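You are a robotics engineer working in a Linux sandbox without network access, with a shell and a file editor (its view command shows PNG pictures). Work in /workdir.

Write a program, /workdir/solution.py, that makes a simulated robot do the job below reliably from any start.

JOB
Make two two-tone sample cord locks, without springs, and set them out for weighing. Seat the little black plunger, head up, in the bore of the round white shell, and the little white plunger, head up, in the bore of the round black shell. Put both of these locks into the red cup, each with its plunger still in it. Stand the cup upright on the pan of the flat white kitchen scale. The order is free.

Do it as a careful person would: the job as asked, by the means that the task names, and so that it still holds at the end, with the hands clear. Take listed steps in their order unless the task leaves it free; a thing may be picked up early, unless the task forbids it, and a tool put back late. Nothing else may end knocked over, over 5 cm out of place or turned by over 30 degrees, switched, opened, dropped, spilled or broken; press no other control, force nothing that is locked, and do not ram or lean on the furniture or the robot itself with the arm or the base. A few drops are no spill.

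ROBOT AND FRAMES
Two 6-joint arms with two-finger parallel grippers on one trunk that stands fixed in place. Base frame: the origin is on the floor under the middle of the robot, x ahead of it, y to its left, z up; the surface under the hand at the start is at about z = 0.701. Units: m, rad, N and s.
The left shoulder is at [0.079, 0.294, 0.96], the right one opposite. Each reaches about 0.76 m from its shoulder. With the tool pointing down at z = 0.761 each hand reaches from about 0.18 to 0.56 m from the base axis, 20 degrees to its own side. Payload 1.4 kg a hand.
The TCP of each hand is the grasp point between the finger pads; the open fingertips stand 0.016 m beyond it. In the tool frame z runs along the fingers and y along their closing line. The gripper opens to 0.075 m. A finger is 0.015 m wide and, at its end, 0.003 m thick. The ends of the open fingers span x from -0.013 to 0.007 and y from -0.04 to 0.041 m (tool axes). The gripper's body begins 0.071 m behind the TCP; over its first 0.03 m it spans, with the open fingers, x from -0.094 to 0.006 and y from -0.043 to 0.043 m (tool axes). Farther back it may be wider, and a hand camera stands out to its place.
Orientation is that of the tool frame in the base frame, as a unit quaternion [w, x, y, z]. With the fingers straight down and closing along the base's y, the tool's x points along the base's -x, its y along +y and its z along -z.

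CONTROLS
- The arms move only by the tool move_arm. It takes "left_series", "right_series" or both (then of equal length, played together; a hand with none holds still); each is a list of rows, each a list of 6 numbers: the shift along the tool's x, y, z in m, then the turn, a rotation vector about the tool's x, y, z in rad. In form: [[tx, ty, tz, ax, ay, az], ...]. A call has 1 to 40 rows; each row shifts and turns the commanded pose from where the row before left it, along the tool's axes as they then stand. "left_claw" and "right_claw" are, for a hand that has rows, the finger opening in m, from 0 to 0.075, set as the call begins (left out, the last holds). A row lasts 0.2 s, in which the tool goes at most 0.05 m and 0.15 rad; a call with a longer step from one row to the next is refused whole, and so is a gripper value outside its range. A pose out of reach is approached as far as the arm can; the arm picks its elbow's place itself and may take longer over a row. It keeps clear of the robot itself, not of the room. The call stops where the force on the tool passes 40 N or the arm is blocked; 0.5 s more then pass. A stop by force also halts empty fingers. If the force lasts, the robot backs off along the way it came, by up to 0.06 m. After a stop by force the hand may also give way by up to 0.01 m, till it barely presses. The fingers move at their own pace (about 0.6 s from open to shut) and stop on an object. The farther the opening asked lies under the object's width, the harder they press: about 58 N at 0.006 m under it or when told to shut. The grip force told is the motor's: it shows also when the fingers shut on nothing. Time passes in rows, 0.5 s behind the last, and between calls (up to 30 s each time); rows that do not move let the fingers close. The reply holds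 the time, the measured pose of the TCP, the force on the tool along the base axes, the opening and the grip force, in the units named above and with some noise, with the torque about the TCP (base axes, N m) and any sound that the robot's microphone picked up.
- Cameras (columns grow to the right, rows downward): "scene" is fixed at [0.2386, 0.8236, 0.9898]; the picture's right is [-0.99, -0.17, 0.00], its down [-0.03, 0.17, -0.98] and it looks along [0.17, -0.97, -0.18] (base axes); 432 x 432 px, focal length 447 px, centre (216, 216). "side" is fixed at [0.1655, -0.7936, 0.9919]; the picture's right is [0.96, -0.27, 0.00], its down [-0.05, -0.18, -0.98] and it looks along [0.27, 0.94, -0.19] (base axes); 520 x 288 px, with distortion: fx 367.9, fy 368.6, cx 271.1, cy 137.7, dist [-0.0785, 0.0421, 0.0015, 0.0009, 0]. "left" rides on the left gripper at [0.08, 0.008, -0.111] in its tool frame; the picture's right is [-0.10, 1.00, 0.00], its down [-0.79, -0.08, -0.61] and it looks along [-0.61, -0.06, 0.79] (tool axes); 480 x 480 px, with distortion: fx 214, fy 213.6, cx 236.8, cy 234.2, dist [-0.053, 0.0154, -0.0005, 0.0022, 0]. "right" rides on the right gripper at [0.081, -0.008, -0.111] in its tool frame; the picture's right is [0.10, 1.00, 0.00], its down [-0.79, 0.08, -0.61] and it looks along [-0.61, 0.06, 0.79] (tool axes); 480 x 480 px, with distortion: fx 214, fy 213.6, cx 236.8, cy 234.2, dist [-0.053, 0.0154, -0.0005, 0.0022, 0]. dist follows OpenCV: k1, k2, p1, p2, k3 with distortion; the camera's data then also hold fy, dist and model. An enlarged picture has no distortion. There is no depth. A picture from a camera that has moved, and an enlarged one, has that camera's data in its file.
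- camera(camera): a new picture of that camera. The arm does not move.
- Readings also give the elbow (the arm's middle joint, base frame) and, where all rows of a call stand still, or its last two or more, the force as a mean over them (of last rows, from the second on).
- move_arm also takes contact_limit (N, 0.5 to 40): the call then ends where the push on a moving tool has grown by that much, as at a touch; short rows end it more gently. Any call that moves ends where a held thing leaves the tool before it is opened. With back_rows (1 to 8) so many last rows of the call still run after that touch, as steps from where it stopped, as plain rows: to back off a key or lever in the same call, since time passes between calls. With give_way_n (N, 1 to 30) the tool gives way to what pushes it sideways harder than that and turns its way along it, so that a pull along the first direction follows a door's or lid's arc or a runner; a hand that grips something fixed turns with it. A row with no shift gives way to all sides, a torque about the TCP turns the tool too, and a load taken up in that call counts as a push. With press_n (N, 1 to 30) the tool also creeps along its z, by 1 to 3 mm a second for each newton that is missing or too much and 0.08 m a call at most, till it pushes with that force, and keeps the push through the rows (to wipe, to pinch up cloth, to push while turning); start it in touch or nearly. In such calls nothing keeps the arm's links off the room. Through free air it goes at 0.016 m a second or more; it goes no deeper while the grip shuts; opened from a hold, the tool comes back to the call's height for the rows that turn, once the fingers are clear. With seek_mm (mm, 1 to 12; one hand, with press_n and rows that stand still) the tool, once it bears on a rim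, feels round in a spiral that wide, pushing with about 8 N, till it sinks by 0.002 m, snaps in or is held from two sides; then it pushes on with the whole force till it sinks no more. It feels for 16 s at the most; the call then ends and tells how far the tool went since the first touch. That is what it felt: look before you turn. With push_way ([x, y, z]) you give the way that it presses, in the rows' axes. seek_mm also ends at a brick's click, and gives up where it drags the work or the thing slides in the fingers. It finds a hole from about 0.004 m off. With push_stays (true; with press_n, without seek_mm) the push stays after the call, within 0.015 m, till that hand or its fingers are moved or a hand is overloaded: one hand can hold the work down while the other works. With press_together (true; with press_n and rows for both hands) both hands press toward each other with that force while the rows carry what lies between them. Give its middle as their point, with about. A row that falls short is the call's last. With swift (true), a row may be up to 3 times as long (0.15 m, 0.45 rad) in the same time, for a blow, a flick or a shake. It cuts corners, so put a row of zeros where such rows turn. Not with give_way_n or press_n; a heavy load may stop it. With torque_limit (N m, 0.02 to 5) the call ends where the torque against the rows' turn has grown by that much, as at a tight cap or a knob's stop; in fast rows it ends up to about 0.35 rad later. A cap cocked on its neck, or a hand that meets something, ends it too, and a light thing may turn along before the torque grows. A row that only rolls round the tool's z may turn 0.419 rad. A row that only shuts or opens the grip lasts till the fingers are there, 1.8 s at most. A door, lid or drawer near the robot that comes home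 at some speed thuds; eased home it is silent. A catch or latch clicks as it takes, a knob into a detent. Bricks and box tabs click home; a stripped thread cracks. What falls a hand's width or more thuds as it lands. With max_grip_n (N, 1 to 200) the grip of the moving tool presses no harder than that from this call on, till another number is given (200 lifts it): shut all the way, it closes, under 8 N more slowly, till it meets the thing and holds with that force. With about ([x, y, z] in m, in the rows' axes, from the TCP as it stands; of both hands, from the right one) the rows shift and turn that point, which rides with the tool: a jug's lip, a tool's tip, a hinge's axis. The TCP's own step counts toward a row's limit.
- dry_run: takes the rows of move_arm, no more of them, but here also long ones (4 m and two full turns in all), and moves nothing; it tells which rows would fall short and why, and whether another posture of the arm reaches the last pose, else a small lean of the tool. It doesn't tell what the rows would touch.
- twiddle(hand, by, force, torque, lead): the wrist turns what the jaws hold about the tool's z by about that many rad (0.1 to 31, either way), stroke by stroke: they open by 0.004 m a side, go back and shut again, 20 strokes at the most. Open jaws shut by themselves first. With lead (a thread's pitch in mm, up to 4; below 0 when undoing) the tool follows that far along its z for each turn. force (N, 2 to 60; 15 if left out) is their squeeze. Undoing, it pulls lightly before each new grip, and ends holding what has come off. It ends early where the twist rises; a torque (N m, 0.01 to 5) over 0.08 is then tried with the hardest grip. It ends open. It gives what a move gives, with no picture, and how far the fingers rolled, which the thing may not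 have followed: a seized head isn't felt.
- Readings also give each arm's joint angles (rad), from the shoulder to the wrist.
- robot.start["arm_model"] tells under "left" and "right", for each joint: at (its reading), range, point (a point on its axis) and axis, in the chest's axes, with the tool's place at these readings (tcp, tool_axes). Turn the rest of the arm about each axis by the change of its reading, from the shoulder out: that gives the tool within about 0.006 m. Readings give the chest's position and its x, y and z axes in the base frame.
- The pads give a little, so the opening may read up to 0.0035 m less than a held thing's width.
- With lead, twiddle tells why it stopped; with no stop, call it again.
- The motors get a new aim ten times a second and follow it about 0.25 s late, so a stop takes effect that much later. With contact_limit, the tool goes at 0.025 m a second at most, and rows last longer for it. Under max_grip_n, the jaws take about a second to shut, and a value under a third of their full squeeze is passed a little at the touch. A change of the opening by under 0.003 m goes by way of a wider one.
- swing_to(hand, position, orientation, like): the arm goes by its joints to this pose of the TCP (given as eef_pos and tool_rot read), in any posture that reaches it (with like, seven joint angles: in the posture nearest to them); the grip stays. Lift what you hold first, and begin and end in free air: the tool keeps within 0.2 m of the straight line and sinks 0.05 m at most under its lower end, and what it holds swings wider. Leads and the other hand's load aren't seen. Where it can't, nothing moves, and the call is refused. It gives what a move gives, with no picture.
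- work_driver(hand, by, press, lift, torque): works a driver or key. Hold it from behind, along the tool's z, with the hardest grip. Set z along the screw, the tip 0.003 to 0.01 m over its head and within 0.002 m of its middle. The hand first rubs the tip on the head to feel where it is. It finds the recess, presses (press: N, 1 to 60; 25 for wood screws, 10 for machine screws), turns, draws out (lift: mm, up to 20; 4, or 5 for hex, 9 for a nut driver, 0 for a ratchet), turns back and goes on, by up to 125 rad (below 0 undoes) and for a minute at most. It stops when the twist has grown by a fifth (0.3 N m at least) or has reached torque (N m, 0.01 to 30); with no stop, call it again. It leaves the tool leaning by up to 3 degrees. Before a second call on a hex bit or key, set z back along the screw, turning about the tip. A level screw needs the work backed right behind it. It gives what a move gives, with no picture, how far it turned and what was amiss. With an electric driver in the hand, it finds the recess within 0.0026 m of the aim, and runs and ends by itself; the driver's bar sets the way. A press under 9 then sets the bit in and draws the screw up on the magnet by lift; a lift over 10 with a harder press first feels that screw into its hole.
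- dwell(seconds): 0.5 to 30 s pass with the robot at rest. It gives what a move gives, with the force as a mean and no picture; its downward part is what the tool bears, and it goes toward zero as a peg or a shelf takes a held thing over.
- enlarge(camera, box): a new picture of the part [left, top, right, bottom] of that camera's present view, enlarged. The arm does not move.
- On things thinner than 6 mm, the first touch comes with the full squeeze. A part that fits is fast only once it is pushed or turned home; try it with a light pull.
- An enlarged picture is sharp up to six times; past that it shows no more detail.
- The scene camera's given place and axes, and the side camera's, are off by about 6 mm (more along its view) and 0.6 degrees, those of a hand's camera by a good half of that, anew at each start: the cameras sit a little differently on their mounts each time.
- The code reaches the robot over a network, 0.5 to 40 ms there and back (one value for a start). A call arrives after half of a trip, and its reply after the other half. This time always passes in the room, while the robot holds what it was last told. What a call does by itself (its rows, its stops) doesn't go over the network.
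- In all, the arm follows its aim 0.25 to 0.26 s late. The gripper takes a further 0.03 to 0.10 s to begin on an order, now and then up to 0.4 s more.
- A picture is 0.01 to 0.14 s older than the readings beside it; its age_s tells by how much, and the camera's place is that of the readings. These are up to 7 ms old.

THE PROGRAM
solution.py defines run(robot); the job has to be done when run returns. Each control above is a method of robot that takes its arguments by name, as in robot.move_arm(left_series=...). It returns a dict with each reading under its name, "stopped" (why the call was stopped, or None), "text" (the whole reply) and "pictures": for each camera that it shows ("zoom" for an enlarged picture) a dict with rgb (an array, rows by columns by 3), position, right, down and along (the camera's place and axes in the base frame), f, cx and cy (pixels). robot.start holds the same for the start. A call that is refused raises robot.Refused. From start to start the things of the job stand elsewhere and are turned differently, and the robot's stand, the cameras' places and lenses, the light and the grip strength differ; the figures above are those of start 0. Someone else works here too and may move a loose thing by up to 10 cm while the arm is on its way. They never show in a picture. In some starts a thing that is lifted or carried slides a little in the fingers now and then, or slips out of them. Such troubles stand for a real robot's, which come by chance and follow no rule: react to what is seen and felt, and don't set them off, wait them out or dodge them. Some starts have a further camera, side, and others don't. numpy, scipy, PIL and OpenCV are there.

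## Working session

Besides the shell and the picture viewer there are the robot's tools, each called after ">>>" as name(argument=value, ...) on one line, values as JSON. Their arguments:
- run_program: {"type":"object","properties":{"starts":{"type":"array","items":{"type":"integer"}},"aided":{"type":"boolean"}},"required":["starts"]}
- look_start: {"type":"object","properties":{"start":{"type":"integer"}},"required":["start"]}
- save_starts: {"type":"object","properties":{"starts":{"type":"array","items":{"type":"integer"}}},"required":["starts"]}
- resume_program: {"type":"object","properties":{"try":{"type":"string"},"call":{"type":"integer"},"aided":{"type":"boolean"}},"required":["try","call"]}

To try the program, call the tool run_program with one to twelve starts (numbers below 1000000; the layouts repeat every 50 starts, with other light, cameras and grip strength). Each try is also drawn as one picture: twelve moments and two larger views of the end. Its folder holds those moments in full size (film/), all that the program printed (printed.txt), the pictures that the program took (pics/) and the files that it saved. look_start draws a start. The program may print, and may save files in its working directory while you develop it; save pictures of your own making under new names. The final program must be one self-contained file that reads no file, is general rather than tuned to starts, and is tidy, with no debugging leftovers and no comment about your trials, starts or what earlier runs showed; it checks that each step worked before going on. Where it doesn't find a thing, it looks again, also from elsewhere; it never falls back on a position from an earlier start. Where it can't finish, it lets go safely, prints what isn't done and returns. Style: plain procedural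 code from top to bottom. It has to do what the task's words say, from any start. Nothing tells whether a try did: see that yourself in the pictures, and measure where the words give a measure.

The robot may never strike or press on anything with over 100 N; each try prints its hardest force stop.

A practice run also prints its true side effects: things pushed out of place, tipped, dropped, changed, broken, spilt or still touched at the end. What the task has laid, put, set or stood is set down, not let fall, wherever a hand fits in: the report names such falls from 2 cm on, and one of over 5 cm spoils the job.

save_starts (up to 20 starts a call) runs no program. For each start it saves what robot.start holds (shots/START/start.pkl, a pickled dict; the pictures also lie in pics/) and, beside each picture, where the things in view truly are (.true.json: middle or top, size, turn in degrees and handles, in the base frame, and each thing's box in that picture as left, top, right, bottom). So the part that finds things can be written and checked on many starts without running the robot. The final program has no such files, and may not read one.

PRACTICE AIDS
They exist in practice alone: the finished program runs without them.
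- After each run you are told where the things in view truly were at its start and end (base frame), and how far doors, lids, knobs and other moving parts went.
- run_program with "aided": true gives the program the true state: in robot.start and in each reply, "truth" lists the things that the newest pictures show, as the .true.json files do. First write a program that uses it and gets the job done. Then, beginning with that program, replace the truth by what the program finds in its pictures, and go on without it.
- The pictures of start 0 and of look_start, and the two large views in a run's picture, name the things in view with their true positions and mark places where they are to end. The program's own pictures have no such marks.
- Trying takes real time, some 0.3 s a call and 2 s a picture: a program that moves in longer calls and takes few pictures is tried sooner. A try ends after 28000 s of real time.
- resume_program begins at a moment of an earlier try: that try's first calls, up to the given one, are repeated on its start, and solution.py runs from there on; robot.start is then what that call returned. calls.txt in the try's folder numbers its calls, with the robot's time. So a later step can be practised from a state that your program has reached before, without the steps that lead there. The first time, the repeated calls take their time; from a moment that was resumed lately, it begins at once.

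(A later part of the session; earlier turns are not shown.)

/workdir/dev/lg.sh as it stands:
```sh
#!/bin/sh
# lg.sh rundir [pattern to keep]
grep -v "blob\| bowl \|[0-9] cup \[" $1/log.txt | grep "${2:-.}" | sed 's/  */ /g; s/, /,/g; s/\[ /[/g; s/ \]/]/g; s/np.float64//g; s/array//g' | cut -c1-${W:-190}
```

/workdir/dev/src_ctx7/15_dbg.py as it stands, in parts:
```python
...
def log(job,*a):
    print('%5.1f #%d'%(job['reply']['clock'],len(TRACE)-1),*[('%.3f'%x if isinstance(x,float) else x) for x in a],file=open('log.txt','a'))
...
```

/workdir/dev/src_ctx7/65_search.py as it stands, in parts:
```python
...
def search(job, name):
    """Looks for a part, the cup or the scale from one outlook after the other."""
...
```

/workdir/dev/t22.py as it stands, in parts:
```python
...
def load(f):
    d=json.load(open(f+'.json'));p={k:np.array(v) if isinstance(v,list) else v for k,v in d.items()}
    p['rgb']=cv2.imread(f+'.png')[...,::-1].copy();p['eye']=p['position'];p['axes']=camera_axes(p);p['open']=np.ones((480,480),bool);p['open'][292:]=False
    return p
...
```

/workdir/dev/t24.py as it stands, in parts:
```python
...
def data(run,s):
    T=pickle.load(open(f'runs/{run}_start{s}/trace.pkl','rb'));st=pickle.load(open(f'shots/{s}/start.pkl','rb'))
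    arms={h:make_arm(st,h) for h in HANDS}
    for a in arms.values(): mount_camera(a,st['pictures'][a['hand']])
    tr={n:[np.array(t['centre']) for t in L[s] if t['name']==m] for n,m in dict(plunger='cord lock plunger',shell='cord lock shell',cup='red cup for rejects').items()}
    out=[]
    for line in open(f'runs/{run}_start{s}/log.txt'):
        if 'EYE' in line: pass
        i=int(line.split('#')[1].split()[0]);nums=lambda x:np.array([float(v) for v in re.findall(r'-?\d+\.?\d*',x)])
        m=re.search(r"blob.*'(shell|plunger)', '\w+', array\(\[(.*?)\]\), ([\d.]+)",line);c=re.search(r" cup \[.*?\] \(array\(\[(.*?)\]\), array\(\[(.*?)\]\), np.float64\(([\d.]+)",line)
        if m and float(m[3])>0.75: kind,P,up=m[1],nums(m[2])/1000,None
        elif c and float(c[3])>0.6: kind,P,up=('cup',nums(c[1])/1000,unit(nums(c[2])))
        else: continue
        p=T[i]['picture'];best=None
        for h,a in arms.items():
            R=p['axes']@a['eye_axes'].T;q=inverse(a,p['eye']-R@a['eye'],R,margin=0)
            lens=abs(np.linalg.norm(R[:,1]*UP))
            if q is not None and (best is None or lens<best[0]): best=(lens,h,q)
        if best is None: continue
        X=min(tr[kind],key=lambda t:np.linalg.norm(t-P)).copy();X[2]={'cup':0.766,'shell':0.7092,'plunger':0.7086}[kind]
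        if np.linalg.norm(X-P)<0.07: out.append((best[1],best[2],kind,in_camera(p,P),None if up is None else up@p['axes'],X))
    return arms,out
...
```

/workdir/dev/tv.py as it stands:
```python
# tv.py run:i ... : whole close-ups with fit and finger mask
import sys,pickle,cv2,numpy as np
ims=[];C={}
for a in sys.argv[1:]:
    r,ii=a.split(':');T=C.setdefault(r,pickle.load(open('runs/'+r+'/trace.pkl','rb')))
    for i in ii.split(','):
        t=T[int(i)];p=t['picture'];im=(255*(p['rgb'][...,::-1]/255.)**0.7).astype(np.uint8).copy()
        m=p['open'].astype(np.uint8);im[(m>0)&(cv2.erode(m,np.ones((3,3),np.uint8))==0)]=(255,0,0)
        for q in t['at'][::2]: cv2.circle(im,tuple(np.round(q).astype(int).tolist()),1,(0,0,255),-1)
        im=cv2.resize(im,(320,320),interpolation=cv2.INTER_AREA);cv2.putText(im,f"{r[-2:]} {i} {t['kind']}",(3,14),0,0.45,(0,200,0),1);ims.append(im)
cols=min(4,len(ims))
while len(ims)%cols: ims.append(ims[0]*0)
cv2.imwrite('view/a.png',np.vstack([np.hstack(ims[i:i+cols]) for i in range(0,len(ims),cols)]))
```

>>> run_program(starts=[111,206,327,415,516], aided=true)

```text
start 111: the program ran to its end; ended at 344 s after 285 calls; force stops 0; side effects: none; picture: runs/045_start111/film.png
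truly, at the start (base frame, m): cord lock plunger middle [0.396, -0.046, 0.709], turned -180.0 degrees; shell bore top [0.23, 0.154, 0.702], turned -173.0 degrees; cord lock plunger middle [0.353, 0.014, 0.709], turned 17.0 degrees; shell bore top [0.25, 0.228, 0.702], turned 165.0 degrees; cord lock shell middle [0.25, 0.228, 0.709], turned 165.0 degrees; red cup for rejects middle [0.473, 0.197, 0.734], turned 91.0 degrees; cord lock shell middle [0.23, 0.154, 0.709], turned -173.0 degrees; kitchen scale pan top [0.658, 0.16, 0.719], turned -90.0 degrees; captive push button middle [0.459, 0.35, 0.724], slid to -0.0 (shut 0.0, open 0.003); cord lock middle [0.458, 0.329, 0.718], turned 20.0 degrees; cord lock middle [0.459, 0.35, 0.717], turned -157.0 degrees; cord lock middle [0.463, 0.376, 0.718], turned 151.0 degrees; cord lock middle [0.473, 0.309, 0.718], turned -3.0 degrees; cord lock middle [0.482, 0.374, 0.718], turned 180.0 degrees; cord lock middle [0.477, 0.398, 0.718], turned -66.0 degrees; captive push button middle [0.493, 0.353, 0.722], slid to -0.0 (shut 0.0, open 0.003)
truly, at the end (base frame, m): cord lock plunger middle [0.644, 0.167, 0.733], turned 59.0 degrees; shell bore top [0.644, 0.167, 0.724], turned -115.0 degrees; cord lock plunger middle [0.663, 0.164, 0.733], turned 60.0 degrees; shell bore top [0.663, 0.164, 0.724], turned -116.0 degrees; cord lock shell middle [0.663, 0.164, 0.731], turned -116.0 degrees; red cup for rejects middle [0.642, 0.164, 0.752], turned 90.0 degrees; cord lock shell middle [0.644, 0.167, 0.731], turned -115.0 degrees; kitchen scale pan top [0.658, 0.16, 0.719], turned -90.0 degrees; captive push button middle [0.459, 0.35, 0.724], slid to -0.0 (shut 0.0, open 0.003); cord lock middle [0.463, 0.376, 0.718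], turned 151.0 degrees; cord lock middle [0.459, 0.35, 0.717], turned -157.0 degrees; cord lock middle [0.458, 0.329, 0.718], turned 20.0 degrees; cord lock middle [0.477, 0.398, 0.718], turned -66.0 degrees; cord lock middle [0.482, 0.374, 0.718], turned 180.0 degrees; captive push button middle [0.5, 0.383, 0.724], slid to -0.0 (shut 0.0, open 0.003); captive push button middle [0.493, 0.353, 0.722], slid to -0.0 (shut 0.0, open 0.003)
truly, parts that move: captive push button slides from 0 (shut) to 3 (open) mm: -0 at the start, -0 to -0 on the way, -0 at the end; kitchen scale tare button slides from 0 (shut) to 2 (open) mm: -0 at the start, -0 to -0 on the way, -0 at the end

start 206: the program ran to its end; ended at 341 s after 306 calls; force stops 0; side effects: none; picture: runs/045_start206/film.png
truly, at the start (base frame, m): cord lock plunger middle [0.272, -0.01, 0.709], turned 53.0 degrees; shell bore top [0.353, 0.225, 0.702], turned 18.0 degrees; cord lock plunger middle [0.445, -0.139, 0.709], turned 155.0 degrees; shell bore top [0.411, 0.072, 0.702], turned -118.0 degrees; cord lock shell middle [0.411, 0.072, 0.709], turned -118.0 degrees; red cup for rejects middle [0.515, 0.093, 0.734], turned -168.0 degrees; cord lock shell middle [0.353, 0.225, 0.709], turned 18.0 degrees; kitchen scale pan top [0.708, 0.06, 0.719], turned -90.0 degrees; captive push button middle [0.509, 0.25, 0.724], slid to -0.0 (shut 0.0, open 0.003); cord lock middle [0.508, 0.229, 0.718], turned 20.0 degrees; cord lock middle [0.509, 0.25, 0.717], turned -157.0 degrees; cord lock middle [0.523, 0.209, 0.718], turned -3.0 degrees; cord lock middle [0.513, 0.276, 0.718], turned 151.0 degrees; cord lock middle [0.541, 0.209, 0.718], turned -14.0 degrees;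 cord lock middle [0.539, 0.248, 0.718], turned 122.0 degrees; cord lock middle [0.532, 0.274, 0.718], turned 180.0 degrees
truly, at the end (base frame, m): cord lock plunger middle [0.696, 0.075, 0.733], turned 153.0 degrees; shell bore top [0.696, 0.075, 0.724], turned -28.0 degrees; cord lock plunger middle [0.702, 0.039, 0.732], turned -142.0 degrees; shell bore top [0.709, 0.046, 0.733], turned 3.0 degrees; cord lock shell middle [0.704, 0.041, 0.732], turned 3.0 degrees; red cup for rejects middle [0.693, 0.057, 0.752], turned -173.0 degrees; cord lock shell middle [0.696, 0.075, 0.731], turned -28.0 degrees; kitchen scale pan top [0.708, 0.06, 0.719], turned -90.0 degrees; cord lock middle [0.513, 0.276, 0.718], turned 151.0 degrees; cord lock middle [0.527, 0.298, 0.718], turned -66.0 degrees; cord lock middle [0.509, 0.25, 0.717], turned -157.0 degrees; cord lock middle [0.532, 0.274, 0.718], turned 180.0 degrees; cord lock middle [0.508, 0.229, 0.718], turned 20.0 degrees; cord lock middle [0.561, 0.306, 0.718], turned -26.0 degrees; cord lock middle [0.55, 0.283, 0.717], turned 16.0 degrees; cord lock middle [0.539, 0.248, 0.718], turned 122.0 degrees
truly, parts that move: captive push button slides from 0 (shut) to 3 (open) mm: -0 at the start, -0 to -0 on the way, -0 at the end; kitchen scale tare button slides from 0 (shut) to 2 (open) mm: -0 at the start, -0 to -0 on the way, -0 at the end

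start 327: the program ran to its end; ended at 482 s after 325 calls; force stops 1, the hardest at 40 N; side effects: none; picture: runs/045_start327/film.png
truly, at the start (base frame, m): cord lock plunger middle [0.521, 0.161, 0.709], turned -60.0 degrees; shell bore top [0.59, 0.117, 0.702], turned 47.0 degrees; cord lock plunger middle [0.471, 0.176, 0.709], turned -91.0 degrees; shell bore top [0.567, 0.031, 0.702], turned 177.0 degrees; cord lock shell middle [0.567, 0.031, 0.709], turned 177.0 degrees; red cup for rejects middle [0.64, -0.06, 0.734], turned 180.0 degrees; cord lock shell middle [0.59, 0.117, 0.709], turned 47.0 degrees; kitchen scale pan top [0.61, -0.258, 0.719], turned 180.0 degrees; plastic box middle [0.35, -0.141, 0.74], turned -147.0 degrees; bowl of soapy water middle [0.138, -0.225, 0.725], turned 180.0 degrees; kitchen scale tare button middle [0.555, -0.154, 0.72], slid to -0.0 (shut 0.0, open 0.002); parts scoop middle [0.04, -0.33, 0.715], turned -100.0 degrees
truly, at the end (base frame, m): cord lock plunger middle [0.44, 0.156, 0.711], turned -123.0 degrees; shell bore top [0.44, 0.156, 0.702], turned 54.0 degrees; cord lock plunger middle [0.376, 0.117, 0.711], turned 180.0 degrees; shell bore top [0.376, 0.117, 0.702], turned -174.0 degrees; cord lock shell middle [0.376, 0.117, 0.709], turned -174.0 degrees; red cup for rejects middle [0.495, 0.063, 0.734], turned 177.0 degrees; cord lock shell middle [0.44, 0.156, 0.709], turned 54.0 degrees; kitchen scale pan top [0.61, -0.258, 0.719], turned 180.0 degrees; captive push button middle [0.285, -0.457, 0.712], slid to -0.0 (shut 0.0, open 0.003); cord lock middle [0.283, -0.464, 0.713], turned -145.0 degrees; cord lock middle [0.311, -0.467, 0.713], turned 55.0 degrees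; cord lock middle [0.246, -0.468, 0.713], turned 128.0 degrees; captive push button middle [0.245, -0.476, 0.712], slid to -0.0 (shut 0.0, open 0.003); yellow tray for finished locks middle [0.26, -0.49, 0.717], turned 178.0 degrees; captive push button middle [0.201, -0.455, 0.712], slid to -0.0 (shut 0.0, open 0.003); captive push button middle [0.278, -0.502, 0.712], slid to -0.0 (shut 0.0, open 0.003)
truly, parts that move: kitchen scale tare button slides from 0 (shut) to 2 (open) mm: -0 at the start, -0 to -0 on the way, -0 at the end; captive push button slides from 0 (shut) to 3 (open) mm: -0 at the start, -0 to -0 on the way, -0 at the end
Not done: the lock with the black shell is not seen in the cup.
Not done: the lock with the white shell is not seen in the cup.
Not done: the cup is not seen to stand on the scale's pan.

start 415: the program ran to its end; ended at 316 s after 290 calls; force stops 0; side effects: none; picture: runs/045_start415/film.png
truly, at the start (base frame, m): cord lock plunger middle [0.424, -0.153, 0.709], turned 146.0 degrees; shell bore top [0.311, 0.036, 0.702], turned -74.0 degrees; cord lock plunger middle [0.347, -0.022, 0.709], turned 87.0 degrees; shell bore top [0.397, 0.071, 0.702], turned -145.0 degrees; cord lock shell middle [0.397, 0.071, 0.709], turned -145.0 degrees; red cup for rejects middle [0.51, 0.09, 0.734], turned -90.0 degrees; cord lock shell middle [0.311, 0.036, 0.709], turned -74.0 degrees; kitchen scale pan top [0.708, 0.06, 0.719], turned -90.0 degrees; cord lock middle [0.508, 0.229, 0.718], turned 20.0 degrees; cord lock middle [0.509, 0.25, 0.717], turned -157.0 degrees; cord lock middle [0.523, 0.209, 0.718], turned -3.0 degrees; cord lock middle [0.513, 0.276, 0.718], turned 151.0 degrees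; cord lock middle [0.541, 0.209, 0.718], turned -14.0 degrees; cord lock middle [0.539, 0.248, 0.718], turned 122.0 degrees; cord lock middle [0.532, 0.274, 0.718], turned 180.0 degrees; cord lock middle [0.527, 0.298, 0.718], turned -66.0 degrees
truly, at the end (base frame, m): cord lock plunger middle [0.678, 0.079, 0.733], turned 111.0 degrees; shell bore top [0.678, 0.079, 0.724], turned -69.0 degrees; cord lock plunger middle [0.704, 0.066, 0.733], turned 36.0 degrees; shell bore top [0.704, 0.066, 0.724], turned -144.0 degrees; cord lock shell middle [0.704, 0.066, 0.731], turned -144.0 degrees; red cup for rejects middle [0.691, 0.077, 0.752], turned -121.0 degrees; cord lock shell middle [0.678, 0.079, 0.731], turned -69.0 degrees; kitchen scale pan top [0.708, 0.06, 0.719], turned -90.0 degrees; cord lock middle [0.513, 0.276, 0.718], turned 151.0 degrees; cord lock middle [0.527, 0.298, 0.718], turned -66.0 degrees; cord lock middle [0.509, 0.25, 0.717], turned -157.0 degrees; cord lock middle [0.532, 0.274, 0.718], turned 180.0 degrees; cord lock middle [0.508, 0.229, 0.718], turned 20.0 degrees; cord lock middle [0.561, 0.306, 0.718], turned -26.0 degrees; cord lock middle [0.55, 0.283, 0.717], turned 16.0 degrees; cord lock middle [0.539, 0.248, 0.718], turned 122.0 degrees
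truly, parts that move: kitchen scale tare button slides from 0 (shut) to 2 (open) mm: -0 at the start, -0 to -0 on the way, -0 at the end; captive push button slides from 0 (shut) to 3 (open) mm: -0 at the start, -0 to -0 on the way, -0 at the end

start 516: the program ran to its end; ended at 244 s after 180 calls; force stops 0; side effects: none; picture: runs/045_start516/film.png
truly, at the start (base frame, m): cord lock plunger middle [0.352, -0.087, 0.709], turned 111.0 degrees; shell bore top [0.282, 0.296, 0.702], turned 45.0 degrees; cord lock plunger middle [0.339, 0.126, 0.709], turned 121.0 degrees; shell bore top [0.336, 0.253, 0.702], turned 66.0 degrees; cord lock shell middle [0.336, 0.253, 0.709], turned 66.0 degrees; red cup for rejects middle [0.46, 0.19, 0.734], turned -90.0 degrees; cord lock shell middle [0.282, 0.296, 0.709], turned 45.0 degrees; kitchen scale pan top [0.658, 0.16, 0.719], turned -90.0 degrees; captive push button middle [0.459, 0.35, 0.724], slid to -0.0 (shut 0.0, open 0.003); cord lock middle [0.463, 0.376, 0.718], turned 151.0 degrees; cord lock middle [0.459, 0.35, 0.717], turned -157.0 degrees; cord lock middle [0.477, 0.398, 0.718], turned -66.0 degrees; cord lock middle [0.458, 0.329, 0.718], turned 20.0 degrees; cord lock middle [0.482, 0.374, 0.718], turned 180.0 degrees; captive push button middle [0.5, 0.383, 0.724], slid to -0.0 (shut 0.0, open 0.003); cord lock middle [0.489, 0.348, 0.718], turned 122.0 degrees
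truly, at the end (base frame, m): cord lock plunger middle [0.352, -0.087, 0.709], turned 111.0 degrees; shell bore top [0.282, 0.296, 0.702], turned 45.0 degrees; cord lock plunger middle [0.666, 0.157, 0.733], turned 91.0 degrees; shell bore top [0.666, 0.157, 0.724], turned 89.0 degrees; cord lock shell middle [0.666, 0.157, 0.731], turned 89.0 degrees; red cup for rejects middle [0.647, 0.164, 0.752], turned -101.0 degrees; cord lock shell middle [0.282, 0.296, 0.709], turned 45.0 degrees; kitchen scale pan top [0.658, 0.16, 0.719], turned -90.0 degrees; cord lock middle [0.463, 0.376, 0.718], turned 151.0 degrees; cord lock middle [0.459, 0.35, 0.717], turned -157.0 degrees; cord lock middle [0.458, 0.329, 0.718], turned 20.0 degrees; cord lock middle [0.477, 0.398, 0.718], turned -66.0 degrees; cord lock middle [0.482, 0.374, 0.718], turned 180.0 degrees; captive push button middle [0.5, 0.383, 0.724], slid to -0.0 (shut 0.0, open 0.003); cord lock middle [0.473, 0.309, 0.718], turned -3.0 degrees; cord lock middle [0.489, 0.348, 0.718], turned 122.0 degrees
truly, parts that move: captive push button slides from 0 (shut) to 3 (open) mm: -0 at the start, -0 to -0 on the way, -0 at the end; kitchen scale tare button slides from 0 (shut) to 2 (open) mm: -0 at the start, -0 to -0 on the way, -0 at the end
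Not done: the lock with the white shell is not seen in the cup.
```

```bash
cd /workdir; W=170 dev/lg.sh runs/045_start516 | grep -v " hole \|miss\|held" | sed -n '/CALIB/,$p' | head -70
```

```text
 23.9 #30 CALIBRATED [0.97 0.11 0.52 -0.24 0.05 -3.28 -1.68 0.91 -0.3 -0.51 0.6 1.44] 0.294 6
 23.9 #30 scale 0.117 [0.55 0.27 0.72] 0.638
 23.9 #30 scale 0.496 [0.64 0.13 0.72] -0.027
 23.9 #30 scale 0.251 [0.64 0.16 0.72] -0.027
 23.9 #30 scale 0.478 [0.65 0.15 0.72] -0.027
 23.9 #30 SEAT black [('shell','black'),('plunger','white')] 0.000 0.406 left 0.100
 43.5 #30 HAND left [0.35 0.02 0.7] [([1. ,1.7,1.8]),([1. ,1.7,1.4]),([1. ,1.8,0.9])]
 43.5 #30 over left ('shell','black') 0.090 0.286 [0.33 0.25 0.71 -0.5 0.1 0.]
 46.2 #31 over left ('shell','black') 0.040 0.450 [0.33 0.25 0.71 -0.63 0.1 0.]
 48.8 #32 over left ('shell','black') 0.040 0.735 [0.33 0.25 0.71 -1.54 0.1 0.]
 51.9 #33 over left ('plunger','white') 0.090 0.000 [0.34 0.12 0.71 -0.56 0.1 0.]
 55.4 #35 over left ('plunger','white') 0.040 0.000 [0.33 0.12 0.71 -0.59 0.1 0.]
 58.5 #36 SEAT black [] 0.000 0.802 left 0.000
 58.5 #36 over left ('plunger','white') 0.040 0.802 [0.33 0.12 0.71 -0.59 0. 0.]
 70.4 #40 grip 8.700
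 73.1 #40 TRUTH lifted pl[352,-87,709]/0 pl[340,125,729]/0 sh[336,253,709]/0 re[460,190,734]/0 sh[282,296,709]/0
 73.1 #41 over left ('shell','black') 0.040 0.731 [0.33 0.25 0.71 -1.54 0. 0.]
 83.2 #48 OVER 3 [0.1 0.6 -1.9] T[-1 1 -16] t 2 0 d1
 85.1 #49 IN True [0.6 -0.5 3.6] T[-1 -0 -11] t 2 0 d1
 87.0 #50 IN True [0.7 0.1 6.4] T[0 0 -9] t 2 2 d1
 90.4 #50 LET GO T[0 0 -7] t 0 0 d3
 90.4 #50 PUSH ('shell','black') 0.384 left 0.100
 90.4 #50 over left ('shell','black') 0.040 0.264 [0.33 0.25 0.71 -0.49 0.1 0.]
100.8 #53 ended [3.5 -0.2 -15.3]
107.4 #57 heard: snap
109.7 #57 pushed 5 [1.6 -1. -10.3] T[0 0 -2] t 4 3 d2
109.7 #57 ended [1.6 -1. -10.3]
111.6 #58 SNAPPED True T[0 0 -2] t 0 0 d2
112.9 #58 FILL black 0.509 left 0.550
112.9 #58 over left ('shell','black') 0.040 0.356 [0.33 0.25 0.71 -0.79 0.55 0.]
122.4 #62 grip 18.200
125.0 #62 TRUTH lifted pl[352,-87,709]/0 pl[343,251,736]/1 sh[343,251,734]/1 re[460,190,734]/0 sh[282,296,709]/0
128.4 #64 cup [458.91 181.09 765.75] [-0.92 0.88 56.99] 0.884
129.7 #65 cup [458.67 182.84 765.31] [-1.39 1.01 56.97] 0.883
131.7 #65 depth [2.6 0.3 -44.]
131.7 #65 TRUTH low pl[352,-87,709]/0 pl[478,187,723]/1 sh[478,187,720]/1 re[459,189,734]/1 sh[282,296,709]/0
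134.7 #65 TRUTH out pl[352,-87,709]/0 pl[482,186,715]/0 sh[482,186,713]/0 re[463,190,734]/0 sh[282,296,709]/0
134.7 #65 SEAT white [('shell','white'),('plunger','black')] 0.344 inf left 0.000
134.7 #65 SHIFT ('shell','white') [0.33 0.01 0.7] inf left 0.000
134.7 #65 SEAT white [('shell','white'),('plunger','black')] 0.344 inf left 0.000
134.7 #65 SHIFT ('shell','white') [0.33 0.01 0.7] inf left 0.000
134.7 #65 SEAT white [('shell','white'),('plunger','black')] 0.344 inf left 0.000
134.7 #65 SHIFT ('shell','white') [0.33 0.01 0.7] inf left 0.000
134.7 #65 SEAT white [('shell','white'),('plunger','black')] 0.344 inf left 0.000
134.7 #65 SHIFT ('shell','white') [0.33 0.01 0.7] inf left 0.000
134.7 #65 SEAT white [('shell','white'),('plunger','black')] 0.344 inf left 0.000
134.7 #65 SHIFT ('shell','white') [0.33 0.01 0.7] inf left 0.000
134.7 #65 SEAT white [('shell','white'),('plunger','black')] 0.344 inf left 0.000
134.7 #65 SHIFT ('shell','white') [0.33 0.01 0.7] inf left 0.000
134.7 #65 SEAT white [('shell','white'),('plunger','black')] 0.344 inf left 0.000
134.7 #65 SHIFT ('shell','white') [0.33 0.01 0.7] inf left 0.000
134.7 #65 SEAT white [('shell','white'),('plunger','black')] 0.344 inf left 0.000
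134.7 #65 SHIFT ('shell','white') [0.33 0.01 0.7] inf left 0.000
134.7 #65 SEAT white [('shell','white'),('plunger','black')] 0.344 inf left 0.000
134.7 #65 SHIFT ('shell','white') [0.33 0.01 0.7] inf left 0.000
134.7 #65 SEAT white [('shell','white'),('plunger','black')] 0.344 inf left 0.000
134.7 #65 SHIFT ('shell','white') [0.33 0.01 0.7] inf left 0.000
134.7 #65 SEAT white [('shell','white'),('plunger','black')] 0.344 inf left 0.000
134.7 #65 SHIFT ('shell','white') [0.33 0.01 0.7] inf left 0.000
134.7 #65 SEAT white [('shell','white'),('plunger','black')] 0.344 inf left 0.000
134.7 #65 SHIFT ('shell','white') [0.33 0.01 0.7] inf left 0.000
134.7 #65 SEAT white [('shell','white'),('plunger','black')] 0.344 inf left 0.000
134.7 #65 SHIFT ('shell','white') [0.33 0.01 0.7] inf left 0.000
134.7 #65 SEAT white [('shell','white'),('plunger','black')] 0.344 inf left 0.000
134.7 #65 SHIFT ('shell','white') [0.33 0.01 0.7] inf left 0.000
134.7 #65 SEAT white [('shell','white'),('plunger','black')] 0.344 inf left 0.000
134.7 #65 SHIFT ('shell','white') [0.33 0.01 0.7] inf left 0.000
134.7 #65 SEAT white [('shell','white'),('plunger','black')] 0.344 inf left 0.000
134.7 #65 SHIFT ('shell','white') [0.33 0.01 0.7] inf left 0.000
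134.7 #65 PEER 0.872 left
```

```bash
cd /workdir; W=150 dev/lg.sh runs/045_start327 | grep -v " hole \|miss\|held\|over \|sank\|scale \|IN " | sed -n '/CALIB/,$p' | awk '{k=$3$4$5$6; if(k!=p)print; p=k}' | head -70
```

```text
 22.2 #30 CALIBRATED [-0.01 0.36 -0.34 -0.83 1.41 0.37 0.99 0.4 -0.29 -3.21 -0.56 -2.86] 0.587 14
 22.2 #30 SEAT black [('shell','black'),('plunger','white')] 0.895 4.560 left 0.500
 22.2 #30 SHIFT ('shell','black') [0.39 0.14 0.7] 1.174 left 0.700
 61.1 #30 HAND left [0.4 0.11 0.7] [([-3.8,1.9,-1.5]),([-3.8,1.9,-1.3]),([-3.8,1.9,-0.9])]
 73.8 #36 grip 18.300
 76.5 #36 TRUTH lifted pl[521,161,709]/0 pl[471,176,709]/0 sh[564,30,728]/3 re[640,-60,734]/0 sh[590,117,709]/0
 76.5 #37 set down ('shell','black') [0.39 0.14 0.71 -0.45 0.7 0.]
 83.5 #37 TRUTH down pl[521,161,709]/0 pl[471,176,709]/0 sh[386,137,709]/3 re[640,-60,734]/0 sh[590,117,709]/0
 86.6 #37 TRUTH set pl[521,161,709]/0 pl[471,176,709]/0 sh[387,136,709]/0 re[640,-60,734]/0 sh[590,117,709]/0
 86.6 #37 SEAT black [('shell','black'),('plunger','white')] 0.895 0.895 left 0.200
101.8 #40 SEAT black [] 0.791 1.912 left 0.200
124.4 #48 grip 8.400
127.0 #48 TRUTH lifted pl[521,161,709]/0 pl[473,175,729]/2 sh[387,136,709]/0 re[640,-60,734]/0 sh[590,117,709]/0
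134.1 #53 OVER 0 [-0.3 0.1 -1.6] T[-1 -1 -16] t 2 0 d0
145.1 #57 LET GO T[0 0 -7] t 0 0 d-6
145.1 #57 PUSH ('shell','black') 0.000 left 0.000
155.2 #60 heard: snap
157.4 #60 pushed 5 [1.9 1.1 -9.7] T[0 0 -2] t 1 1 d-6
157.4 #60 ended [1.9 1.1 -9.7]
159.2 #61 SNAPPED True T[0 0 -2] t 0 0 d-6
160.5 #61 FILL black inf left 0.000
160.5 #61 MOVE CUP [0.46 0.08 0.7] 2.250 right [0.62 -0.03 0.75 1. 0.85 -0.16] [0.44 0.11 0.75 0.76 0.85 -0.16]
187.0 #61 HAND right [0.46 -0.3 0.7] [([-1.3,3.7,-1.6]),([-1.4,3.6,-0.9]),([-1.4,3.7,-1.7])]
190.9 #62 cup [652.13 -44.16 761.34] [0.49 -0.2 57.] 0.888
191.9 #63 cup [654.83 -43.72 761.4] [0.11 -0.7 57.] 0.925
196.9 #63 pinched 5.500
196.9 #63 TRUTH pinched pl[521,161,709]/0 pl[386,135,711]/0 sh[386,135,709]/0 re[643,-59,737]/3 sh[590,117,709]/0
197.8 #63 TRUTH cup lifted pl[521,161,709]/0 pl[386,135,711]/0 sh[386,135,709]/0 re[642,-60,763]/3 sh[590,117,709]/0
197.8 #64 holds 1.000
204.8 #65 TRUTH cup down [442. 115. 746.] pl[521,161,709]/0 pl[386,135,711]/0 sh[386,135,709]/0 re[450,74,735]/3 sh[590,117,709]/0
206.4 #65 TRUTH cup opened [442. 115. 746.] pl[521,161,709]/0 pl[386,135,711]/0 sh[386,135,709]/0 re[451,73,734]/0 sh[590,117,709]/0
207.5 #65 TRUTH cup left [439. 109. 767.] pl[521,161,709]/0 pl[386,135,711]/0 sh[386,135,709]/0 re[450,73,734]/0 sh[590,117,709]/0
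208.4 #65 TRUTH cup set pl[521,161,709]/0 pl[386,135,711]/0 sh[386,135,709]/0 re[450,73,734]/0 sh[590,117,709]/0
208.4 #65 FILL black 0.208 left 0.550
223.1 #69 grip 18.000
225.7 #69 TRUTH lifted pl[521,161,709]/0 pl[388,135,734]/0 sh[388,135,732]/0 re[509,72,734]/0 sh[590,117,709]/0
228.3 #72 cup [912.62 191.94 749.82] [-1.95 -0.59 56.96] 0.409
228.3 #72 NO WAY [0.47 0.08 0.79 -0.49 0.55 0.] [0.91 0.18 0.79 -1.93 0.55 0.]
228.3 #72 set down ('shell','black') [0.38 0.12 0.71 -0.51 0.55 -0.]
237.8 #72 TRUTH down pl[521,161,709]/0 pl[376,117,711]/0 sh[376,117,709]/0 re[509,72,734]/0 sh[590,117,709]/0
240.8 #72 TRUTH set pl[521,161,709]/0 pl[376,117,711]/0 sh[376,117,709]/0 re[509,72,734]/0 sh[590,117,709]/0
240.8 #72 FILL black inf left 0.000
240.8 #72 MOVE CUP [0.47 0.08 0.7] inf left [0.88 0.18 0.75 -1.33 0.3 0.16] [0.45 0.05 0.75 -0.64 0.3 0.16]
240.8 #72 FILL black inf left 0.000
240.8 #72 MOVE CUP [0.47 0.08 0.7] inf left [0.88 0.18 0.75 -1.33 0.3 0.16] [0.45 0.05 0.75 -0.64 0.3 0.16]
240.8 #72 FILL black inf left 0.000
240.8 #72 MOVE CUP [0.47 0.08 0.7] inf left [0.88 0.18 0.75 -1.33 0.3 0.16] [0.45 0.05 0.75 -0.64 0.3 0.16]
240.8 #72 FILL black inf left 0.000
240.8 #72 MOVE CUP [0.47 0.08 0.7] inf left [0.88 0.18 0.75 -1.33 0.3 0.16] [0.45 0.05 0.75 -0.64 0.3 0.16]
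240.8 #72 FILL black inf left 0.000
240.8 #72 MOVE CUP [0.47 0.08 0.7] inf left [0.88 0.18 0.75 -1.33 0.3 0.16] [0.45 0.05 0.75 -0.64 0.3 0.16]
240.8 #72 FILL black inf left 0.000
240.8 #72 MOVE CUP [0.47 0.08 0.7] inf left [0.88 0.18 0.75 -1.33 0.3 0.16] [0.45 0.05 0.75 -0.64 0.3 0.16]
240.8 #72 FILL black inf left 0.000
240.8 #72 MOVE CUP [0.47 0.08 0.7] inf left [0.88 0.18 0.75 -1.33 0.3 0.16] [0.45 0.05 0.75 -0.64 0.3 0.16]
240.8 #72 FILL black inf left 0.000
240.8 #72 MOVE CUP [0.47 0.08 0.7] inf left [0.88 0.18 0.75 -1.33 0.3 0.16] [0.45 0.05 0.75 -0.64 0.3 0.16]
240.8 #72 FILL black inf left 0.000
240.8 #72 MOVE CUP [0.47 0.08 0.7] inf left [0.88 0.18 0.75 -1.33 0.3 0.16] [0.45 0.05 0.75 -0.64 0.3 0.16]
240.8 #72 FILL black inf left 0.000
240.8 #72 MOVE CUP [0.47 0.08 0.7] inf left [0.88 0.18 0.75 -1.33 0.3 0.16] [0.45 0.05 0.75 -0.64 0.3 0.16]
240.8 #72 SEAT white [('shell','white'),('plunger','black')] 1.072 3.994 left 0.500
240.8 #72 SHIFT ('shell','white') [0.44 0.16 0.7] 1.088 left 0.700
281.5 #78 STOP stopped in row 2 (left hand): the force on the tool passed its limit at 40 N (the readings are from after the stop); the commanded pose
283.8 #78 SEAT white [('plunger','black')] 1.074 4.514 left 0.500
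307.7 #80 SEAT white [] 1.275 5.286 left 0.500
307.7 #80 SHIFT ('shell','white') [0.44 0.16 0.7] 1.543 left 0.700
344.2 #86 grip 17.700
346.8 #86 TRUTH lifted pl[521,161,709]/0 pl[376,117,711]/0 sh[376,117,709]/0 re[495,63,734]/0 sh[587,117,726]/1
346.8 #87 set down ('shell','white') [0.44 0.16 0.71 -0.65 0.7 0.]
```

```bash
cd /workdir; for s in 111 206 415 516 327; do echo == $s; W=120 dev/lg.sh runs/045_start$s "bore miss\|OVER\|LET GO\|SNAPPED\|depth\|OFF" | sed 's/^ *[0-9.]* #[0-9]* //' | tr '\n' ';' ; echo; done; W=200 dev/lg.sh runs/045_start206 "TRUTH \(low\|out\|peer\|pinched\|cup\)"
```

```text
== 111
bore miss [-1.75 2.38 -1.75];bore miss [1.58 -2.06 -0.82];bore miss [-0.67 1.08 -3.57];OVER 2 [-0.7 1.1 -3.6] T[-2 2 -18] t 1 0 d-176;LET GO T[0 0 -7] t 0 0 d176;SNAPPED True T[0 0 -2] t 0 0 d176;depth [1.9 0.6 -44.];bore miss [0.22 -0.62 -3.32];OVER 0 [0.2 -0.6 -3.3] T[-1 -1 -18] t 2 0 d-180;LET GO T[0 0 -2] t 0 0 d174;SNAPPED True T[0 0 -2] t 0 0 d174;depth [1. -0.1 -44.4];OFF True [-14. 4. 1.] [-0.46 -0.45 57.];
== 206
bore miss [-1.15 0.46 -2.48];bore miss [-0.99 0.33 -0.26];OVER 1 [-1. 0.3 -0.3] T[0 0 -15] t 2 0 d-178;LET GO T[0 0 -7] t 0 0 d175;SNAPPED True T[0 0 -2] t 0 0 d175;depth [2. 0.6 -45.7];bore miss [-0.12 1.28 -0.98];bore miss [1.48 1.31 -1.31];bore miss [-1.11 -2.13 -1.72];bore miss [2.01 0.46 -2.09];bore miss [0.23 -0.83 -2.45];OVER 4 [0.2 -0.8 -2.4] T[-0 -1 -18] t 1 0 d-179;LET GO T[0 0 -2] t 0 0 d-178;SNAPPED True T[0 0 -2] t 0 0 d-178;depth [0.4 0. -46.4];OFF True [-18. 2. 9.] [-0.58 -0.4 57.];
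== 415
bore miss [1.62 -1.07 -0.91];bore miss [1.53 -0.77 -0.78];bore miss [-2.67 2.74 -3.64];bore miss [0.34 0.14 -3.53];OVER 3 [0.3 0.1 -3.5] T[1 0 -20] t 2 0 d177;LET GO T[1 0 -7] t 0 0 d-180;SNAPPED True T[0 0 -2] t 0 0 d179;depth [3.2 1.8 -43.7];bore miss [0.94 -0.56 -1.06];OVER 0 [0.9 -0.6 -1.1] T[1 -0 -17] t 2 0 d178;LET GO T[0 0 -2] t 0 0 d-180;SNAPPED True T[0 0 -2] t 0 0 d-180;depth [-3.6 0.1 -49.1];OFF True [-12. 16. 0.] [-1.71 0.16 56.97];
== 516
bore miss [1.23 -0.86 -2.55];bore miss [-1.2 3.37 -1.44];bore miss [0.68 -1.75 -2.5];bore miss [0.06 0.59 -1.89];OVER 3 [0.1 0.6 -1.9] T[-1 1 -16] t 2 0 d1;LET GO T[0 0 -7] t 0 0 d3;SNAPPED True T[0 0 -2] t 0 0 d2;depth [2.6 0.3 -44.];OFF True [-10. 5. 4.] [-0.54 0.59 56.99];
== 327
bore miss [-0.25 0.08 -1.62];OVER 0 [-0.3 0.1 -1.6] T[-1 -1 -16] t 2 0 d0;LET GO T[0 0 -7] t 0 0 d-6;SNAPPED True T[0 0 -2] t 0 0 d-6;bore miss [-1.46 1.68 -3.13];bore miss [-1.3 0.47 -1.84];bore miss [-1.6 1.17 -4.03];bore miss [1.1 -1.62 -1.18];bore miss [-1.65 0.97 -2.44];bore miss [1.58 -1.78 -1.94];bore miss [-1.27 -0.04 -1.71];OVER 6 [-1.3 -0. -1.7] T[-0 -1 -16] t 0 0 d-178;LET GO T[0 0 -2] t 0 0 d-177;SNAPPED True T[0 0 -2] t 0 0 d-177;
191.2 #76 TRUTH low pl[272,-10,709]/0 pl[533,88,720]/2 sh[533,88,718]/2 re[515,93,734]/0 sh[353,225,709]/0
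194.5 #76 TRUTH out pl[272,-10,709]/0 pl[536,88,715]/0 sh[536,88,713]/0 re[518,93,734]/0 sh[353,225,709]/0
283.0 #109 TRUTH low pl[508,96,722]/1 pl[535,88,716]/1 sh[535,88,714]/1 re[516,93,734]/1 sh[508,96,720]/1
286.0 #109 TRUTH out pl[505,97,715]/0 pl[533,89,715]/0 sh[533,89,713]/0 re[514,94,734]/0 sh[505,97,713]/0
293.3 #111 TRUTH peer pl[505,97,715]/0 pl[533,89,715]/0 sh[533,89,713]/0 re[514,94,734]/0 sh[505,97,713]/0
322.3 #113 TRUTH pinched pl[518,114,717]/2 pl[527,79,715]/98 sh[528,81,715]/98 re[515,96,735]/2 sh[518,114,714]/2
323.6 #113 TRUTH cup lifted pl[516,115,762]/1 pl[526,80,760]/97 sh[527,82,761]/97 re[514,97,781]/1 sh[516,115,760]/1
326.1 #114 TRUTH cup over pl[694,82,760]/2 pl[706,48,757]/97 sh[707,50,757]/97 re[694,63,778]/2 sh[694,82,757]/2
330.3 #115 TRUTH cup down [684. 20. 773.] pl[703,79,734]/2 pl[715,44,733]/97 sh[716,46,733]/97 re[702,60,753]/2 sh[703,79,732]/2
331.9 #115 TRUTH cup opened [682. 21. 765.] pl[704,79,733]/0 pl[715,44,732]/96 sh[716,46,732]/96 re[702,61,752]/0 sh[704,79,731]/0
333.0 #115 TRUTH cup left [672. 27. 767.] pl[696,75,733]/0 pl[702,39,732]/96 sh[704,41,732]/96 re[693,57,752]/0 sh[696,75,731]/0
333.9 #115 TRUTH cup set pl[696,75,733]/0 pl[702,39,732]/96 sh[704,41,732]/96 re[693,57,752]/0 sh[696,75,731]/0
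```

```bash
cd /workdir; grep " bowl " runs/045_start516/log.txt | cut -c1-230 | sed 's/\(\.[0-9][0-9][0-9]\)[0-9]*/\1/g'; grep "blob" runs/045_start516/log.txt | grep "'shell'" | sed 's/np.float64//g; s/array//g; s/  */ /g' | cut -c1-150; cat > dev/t42.py <<'E'
import re,glob,pickle,numpy as np
L=pickle.load(open('dev/layouts.pkl','rb'));R=[]
for f in glob.glob('runs/04[0-9]*/log.txt'):
    s=int(f.split('start')[1].split('/')[0]);c=[t for t in L[s%50] if 'red cup' in t['name']][0]['centre']
    for l in open(f):
        if 'CALIB' in l: break
        m=re.search(r' cup \[.*array\(\[([^\]]*)\]\), array.*\), (?:np.float\d+\()?([\d.]+)',l)
        if m:
            p=np.array([float(x) for x in m[1].split(',')]);R.append((np.linalg.norm(p[:2]/1000-c[:2])<0.06,float(m[2]),p[2]))
R=np.array(R);print(np.sort(R[R[:,0]==1,1]),np.sort(R[R[:,0]==0,1]))
E
python3 dev/t42.py; python3 dev/tv.py 045_start327:69,70,71,72
```

```text
  3.3 #-1  bowl  0.210 [] 125
  8.8 #7  bowl  0.386 [] 384
 18.0 #16  bowl  0.445 [[0.5, 0.35]] 389
 23.9 #25  bowl  0.466 [[0.5, 0.35], [0.498, 0.335]] 737
 23.9 #30  bowl  0.206 [] 123
 23.9 #30  bowl  0.389 [] 372
 23.9 #30  bowl  0.452 [[0.502, 0.344]] 377
 23.9 #30  bowl  0.461 [[0.502, 0.344], [0.506, 0.337]] 670
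 46.2 #31  bowl  0.369 [[0.502, 0.344], [0.506, 0.337]] 670
 55.4 #34  bowl  0.169 [[0.502, 0.344], [0.506, 0.337]] 670
212.6 #69  bowl  0.375 [[0.502, 0.344], [0.506, 0.337]] 422
239.2 #73  bowl  0.334 [[0.502, 0.344], [0.506, 0.337]] 424
 18.0 #17 blob [333. 246. 709.] ('shell', 'black', ([332., 246., 711.]), 0.91, 0.26)
 18.0 #22 blob [275. 287. 709.] ('shell', 'white', ([275., 283., 712.]), 0.58, 0.97)
 23.9 #27 blob [584. 96. 709.] ('shell', 'white', ([581., 98., 714.]), 0.63, 0.78)
[0.4  0.45 0.51 0.81 0.82 0.83 0.83 0.83 0.83 0.84 0.84 0.84 0.84 0.85
 0.85 0.85 0.85 0.85 0.85 0.85 0.85 0.85 0.86 0.86 0.86 0.86 0.86 0.86
 0.86 0.86 0.86 0.86 0.86 0.86 0.86 0.86 0.86 0.86 0.86 0.86 0.86 0.86
 0.87 0.87 0.87 0.87 0.87 0.87 0.87 0.87 0.87 0.87 0.87 0.87 0.87 0.88
 0.88 0.88 0.88 0.88 0.88 0.89 0.89 0.9  0.9  0.91 0.91 0.91 0.91 0.92
 0.92 0.92 0.93 0.93 0.93 0.93 0.93 0.93 0.94 0.94 0.94 0.95 0.95 0.95
 0.96 0.96] [0.54 0.55]
```

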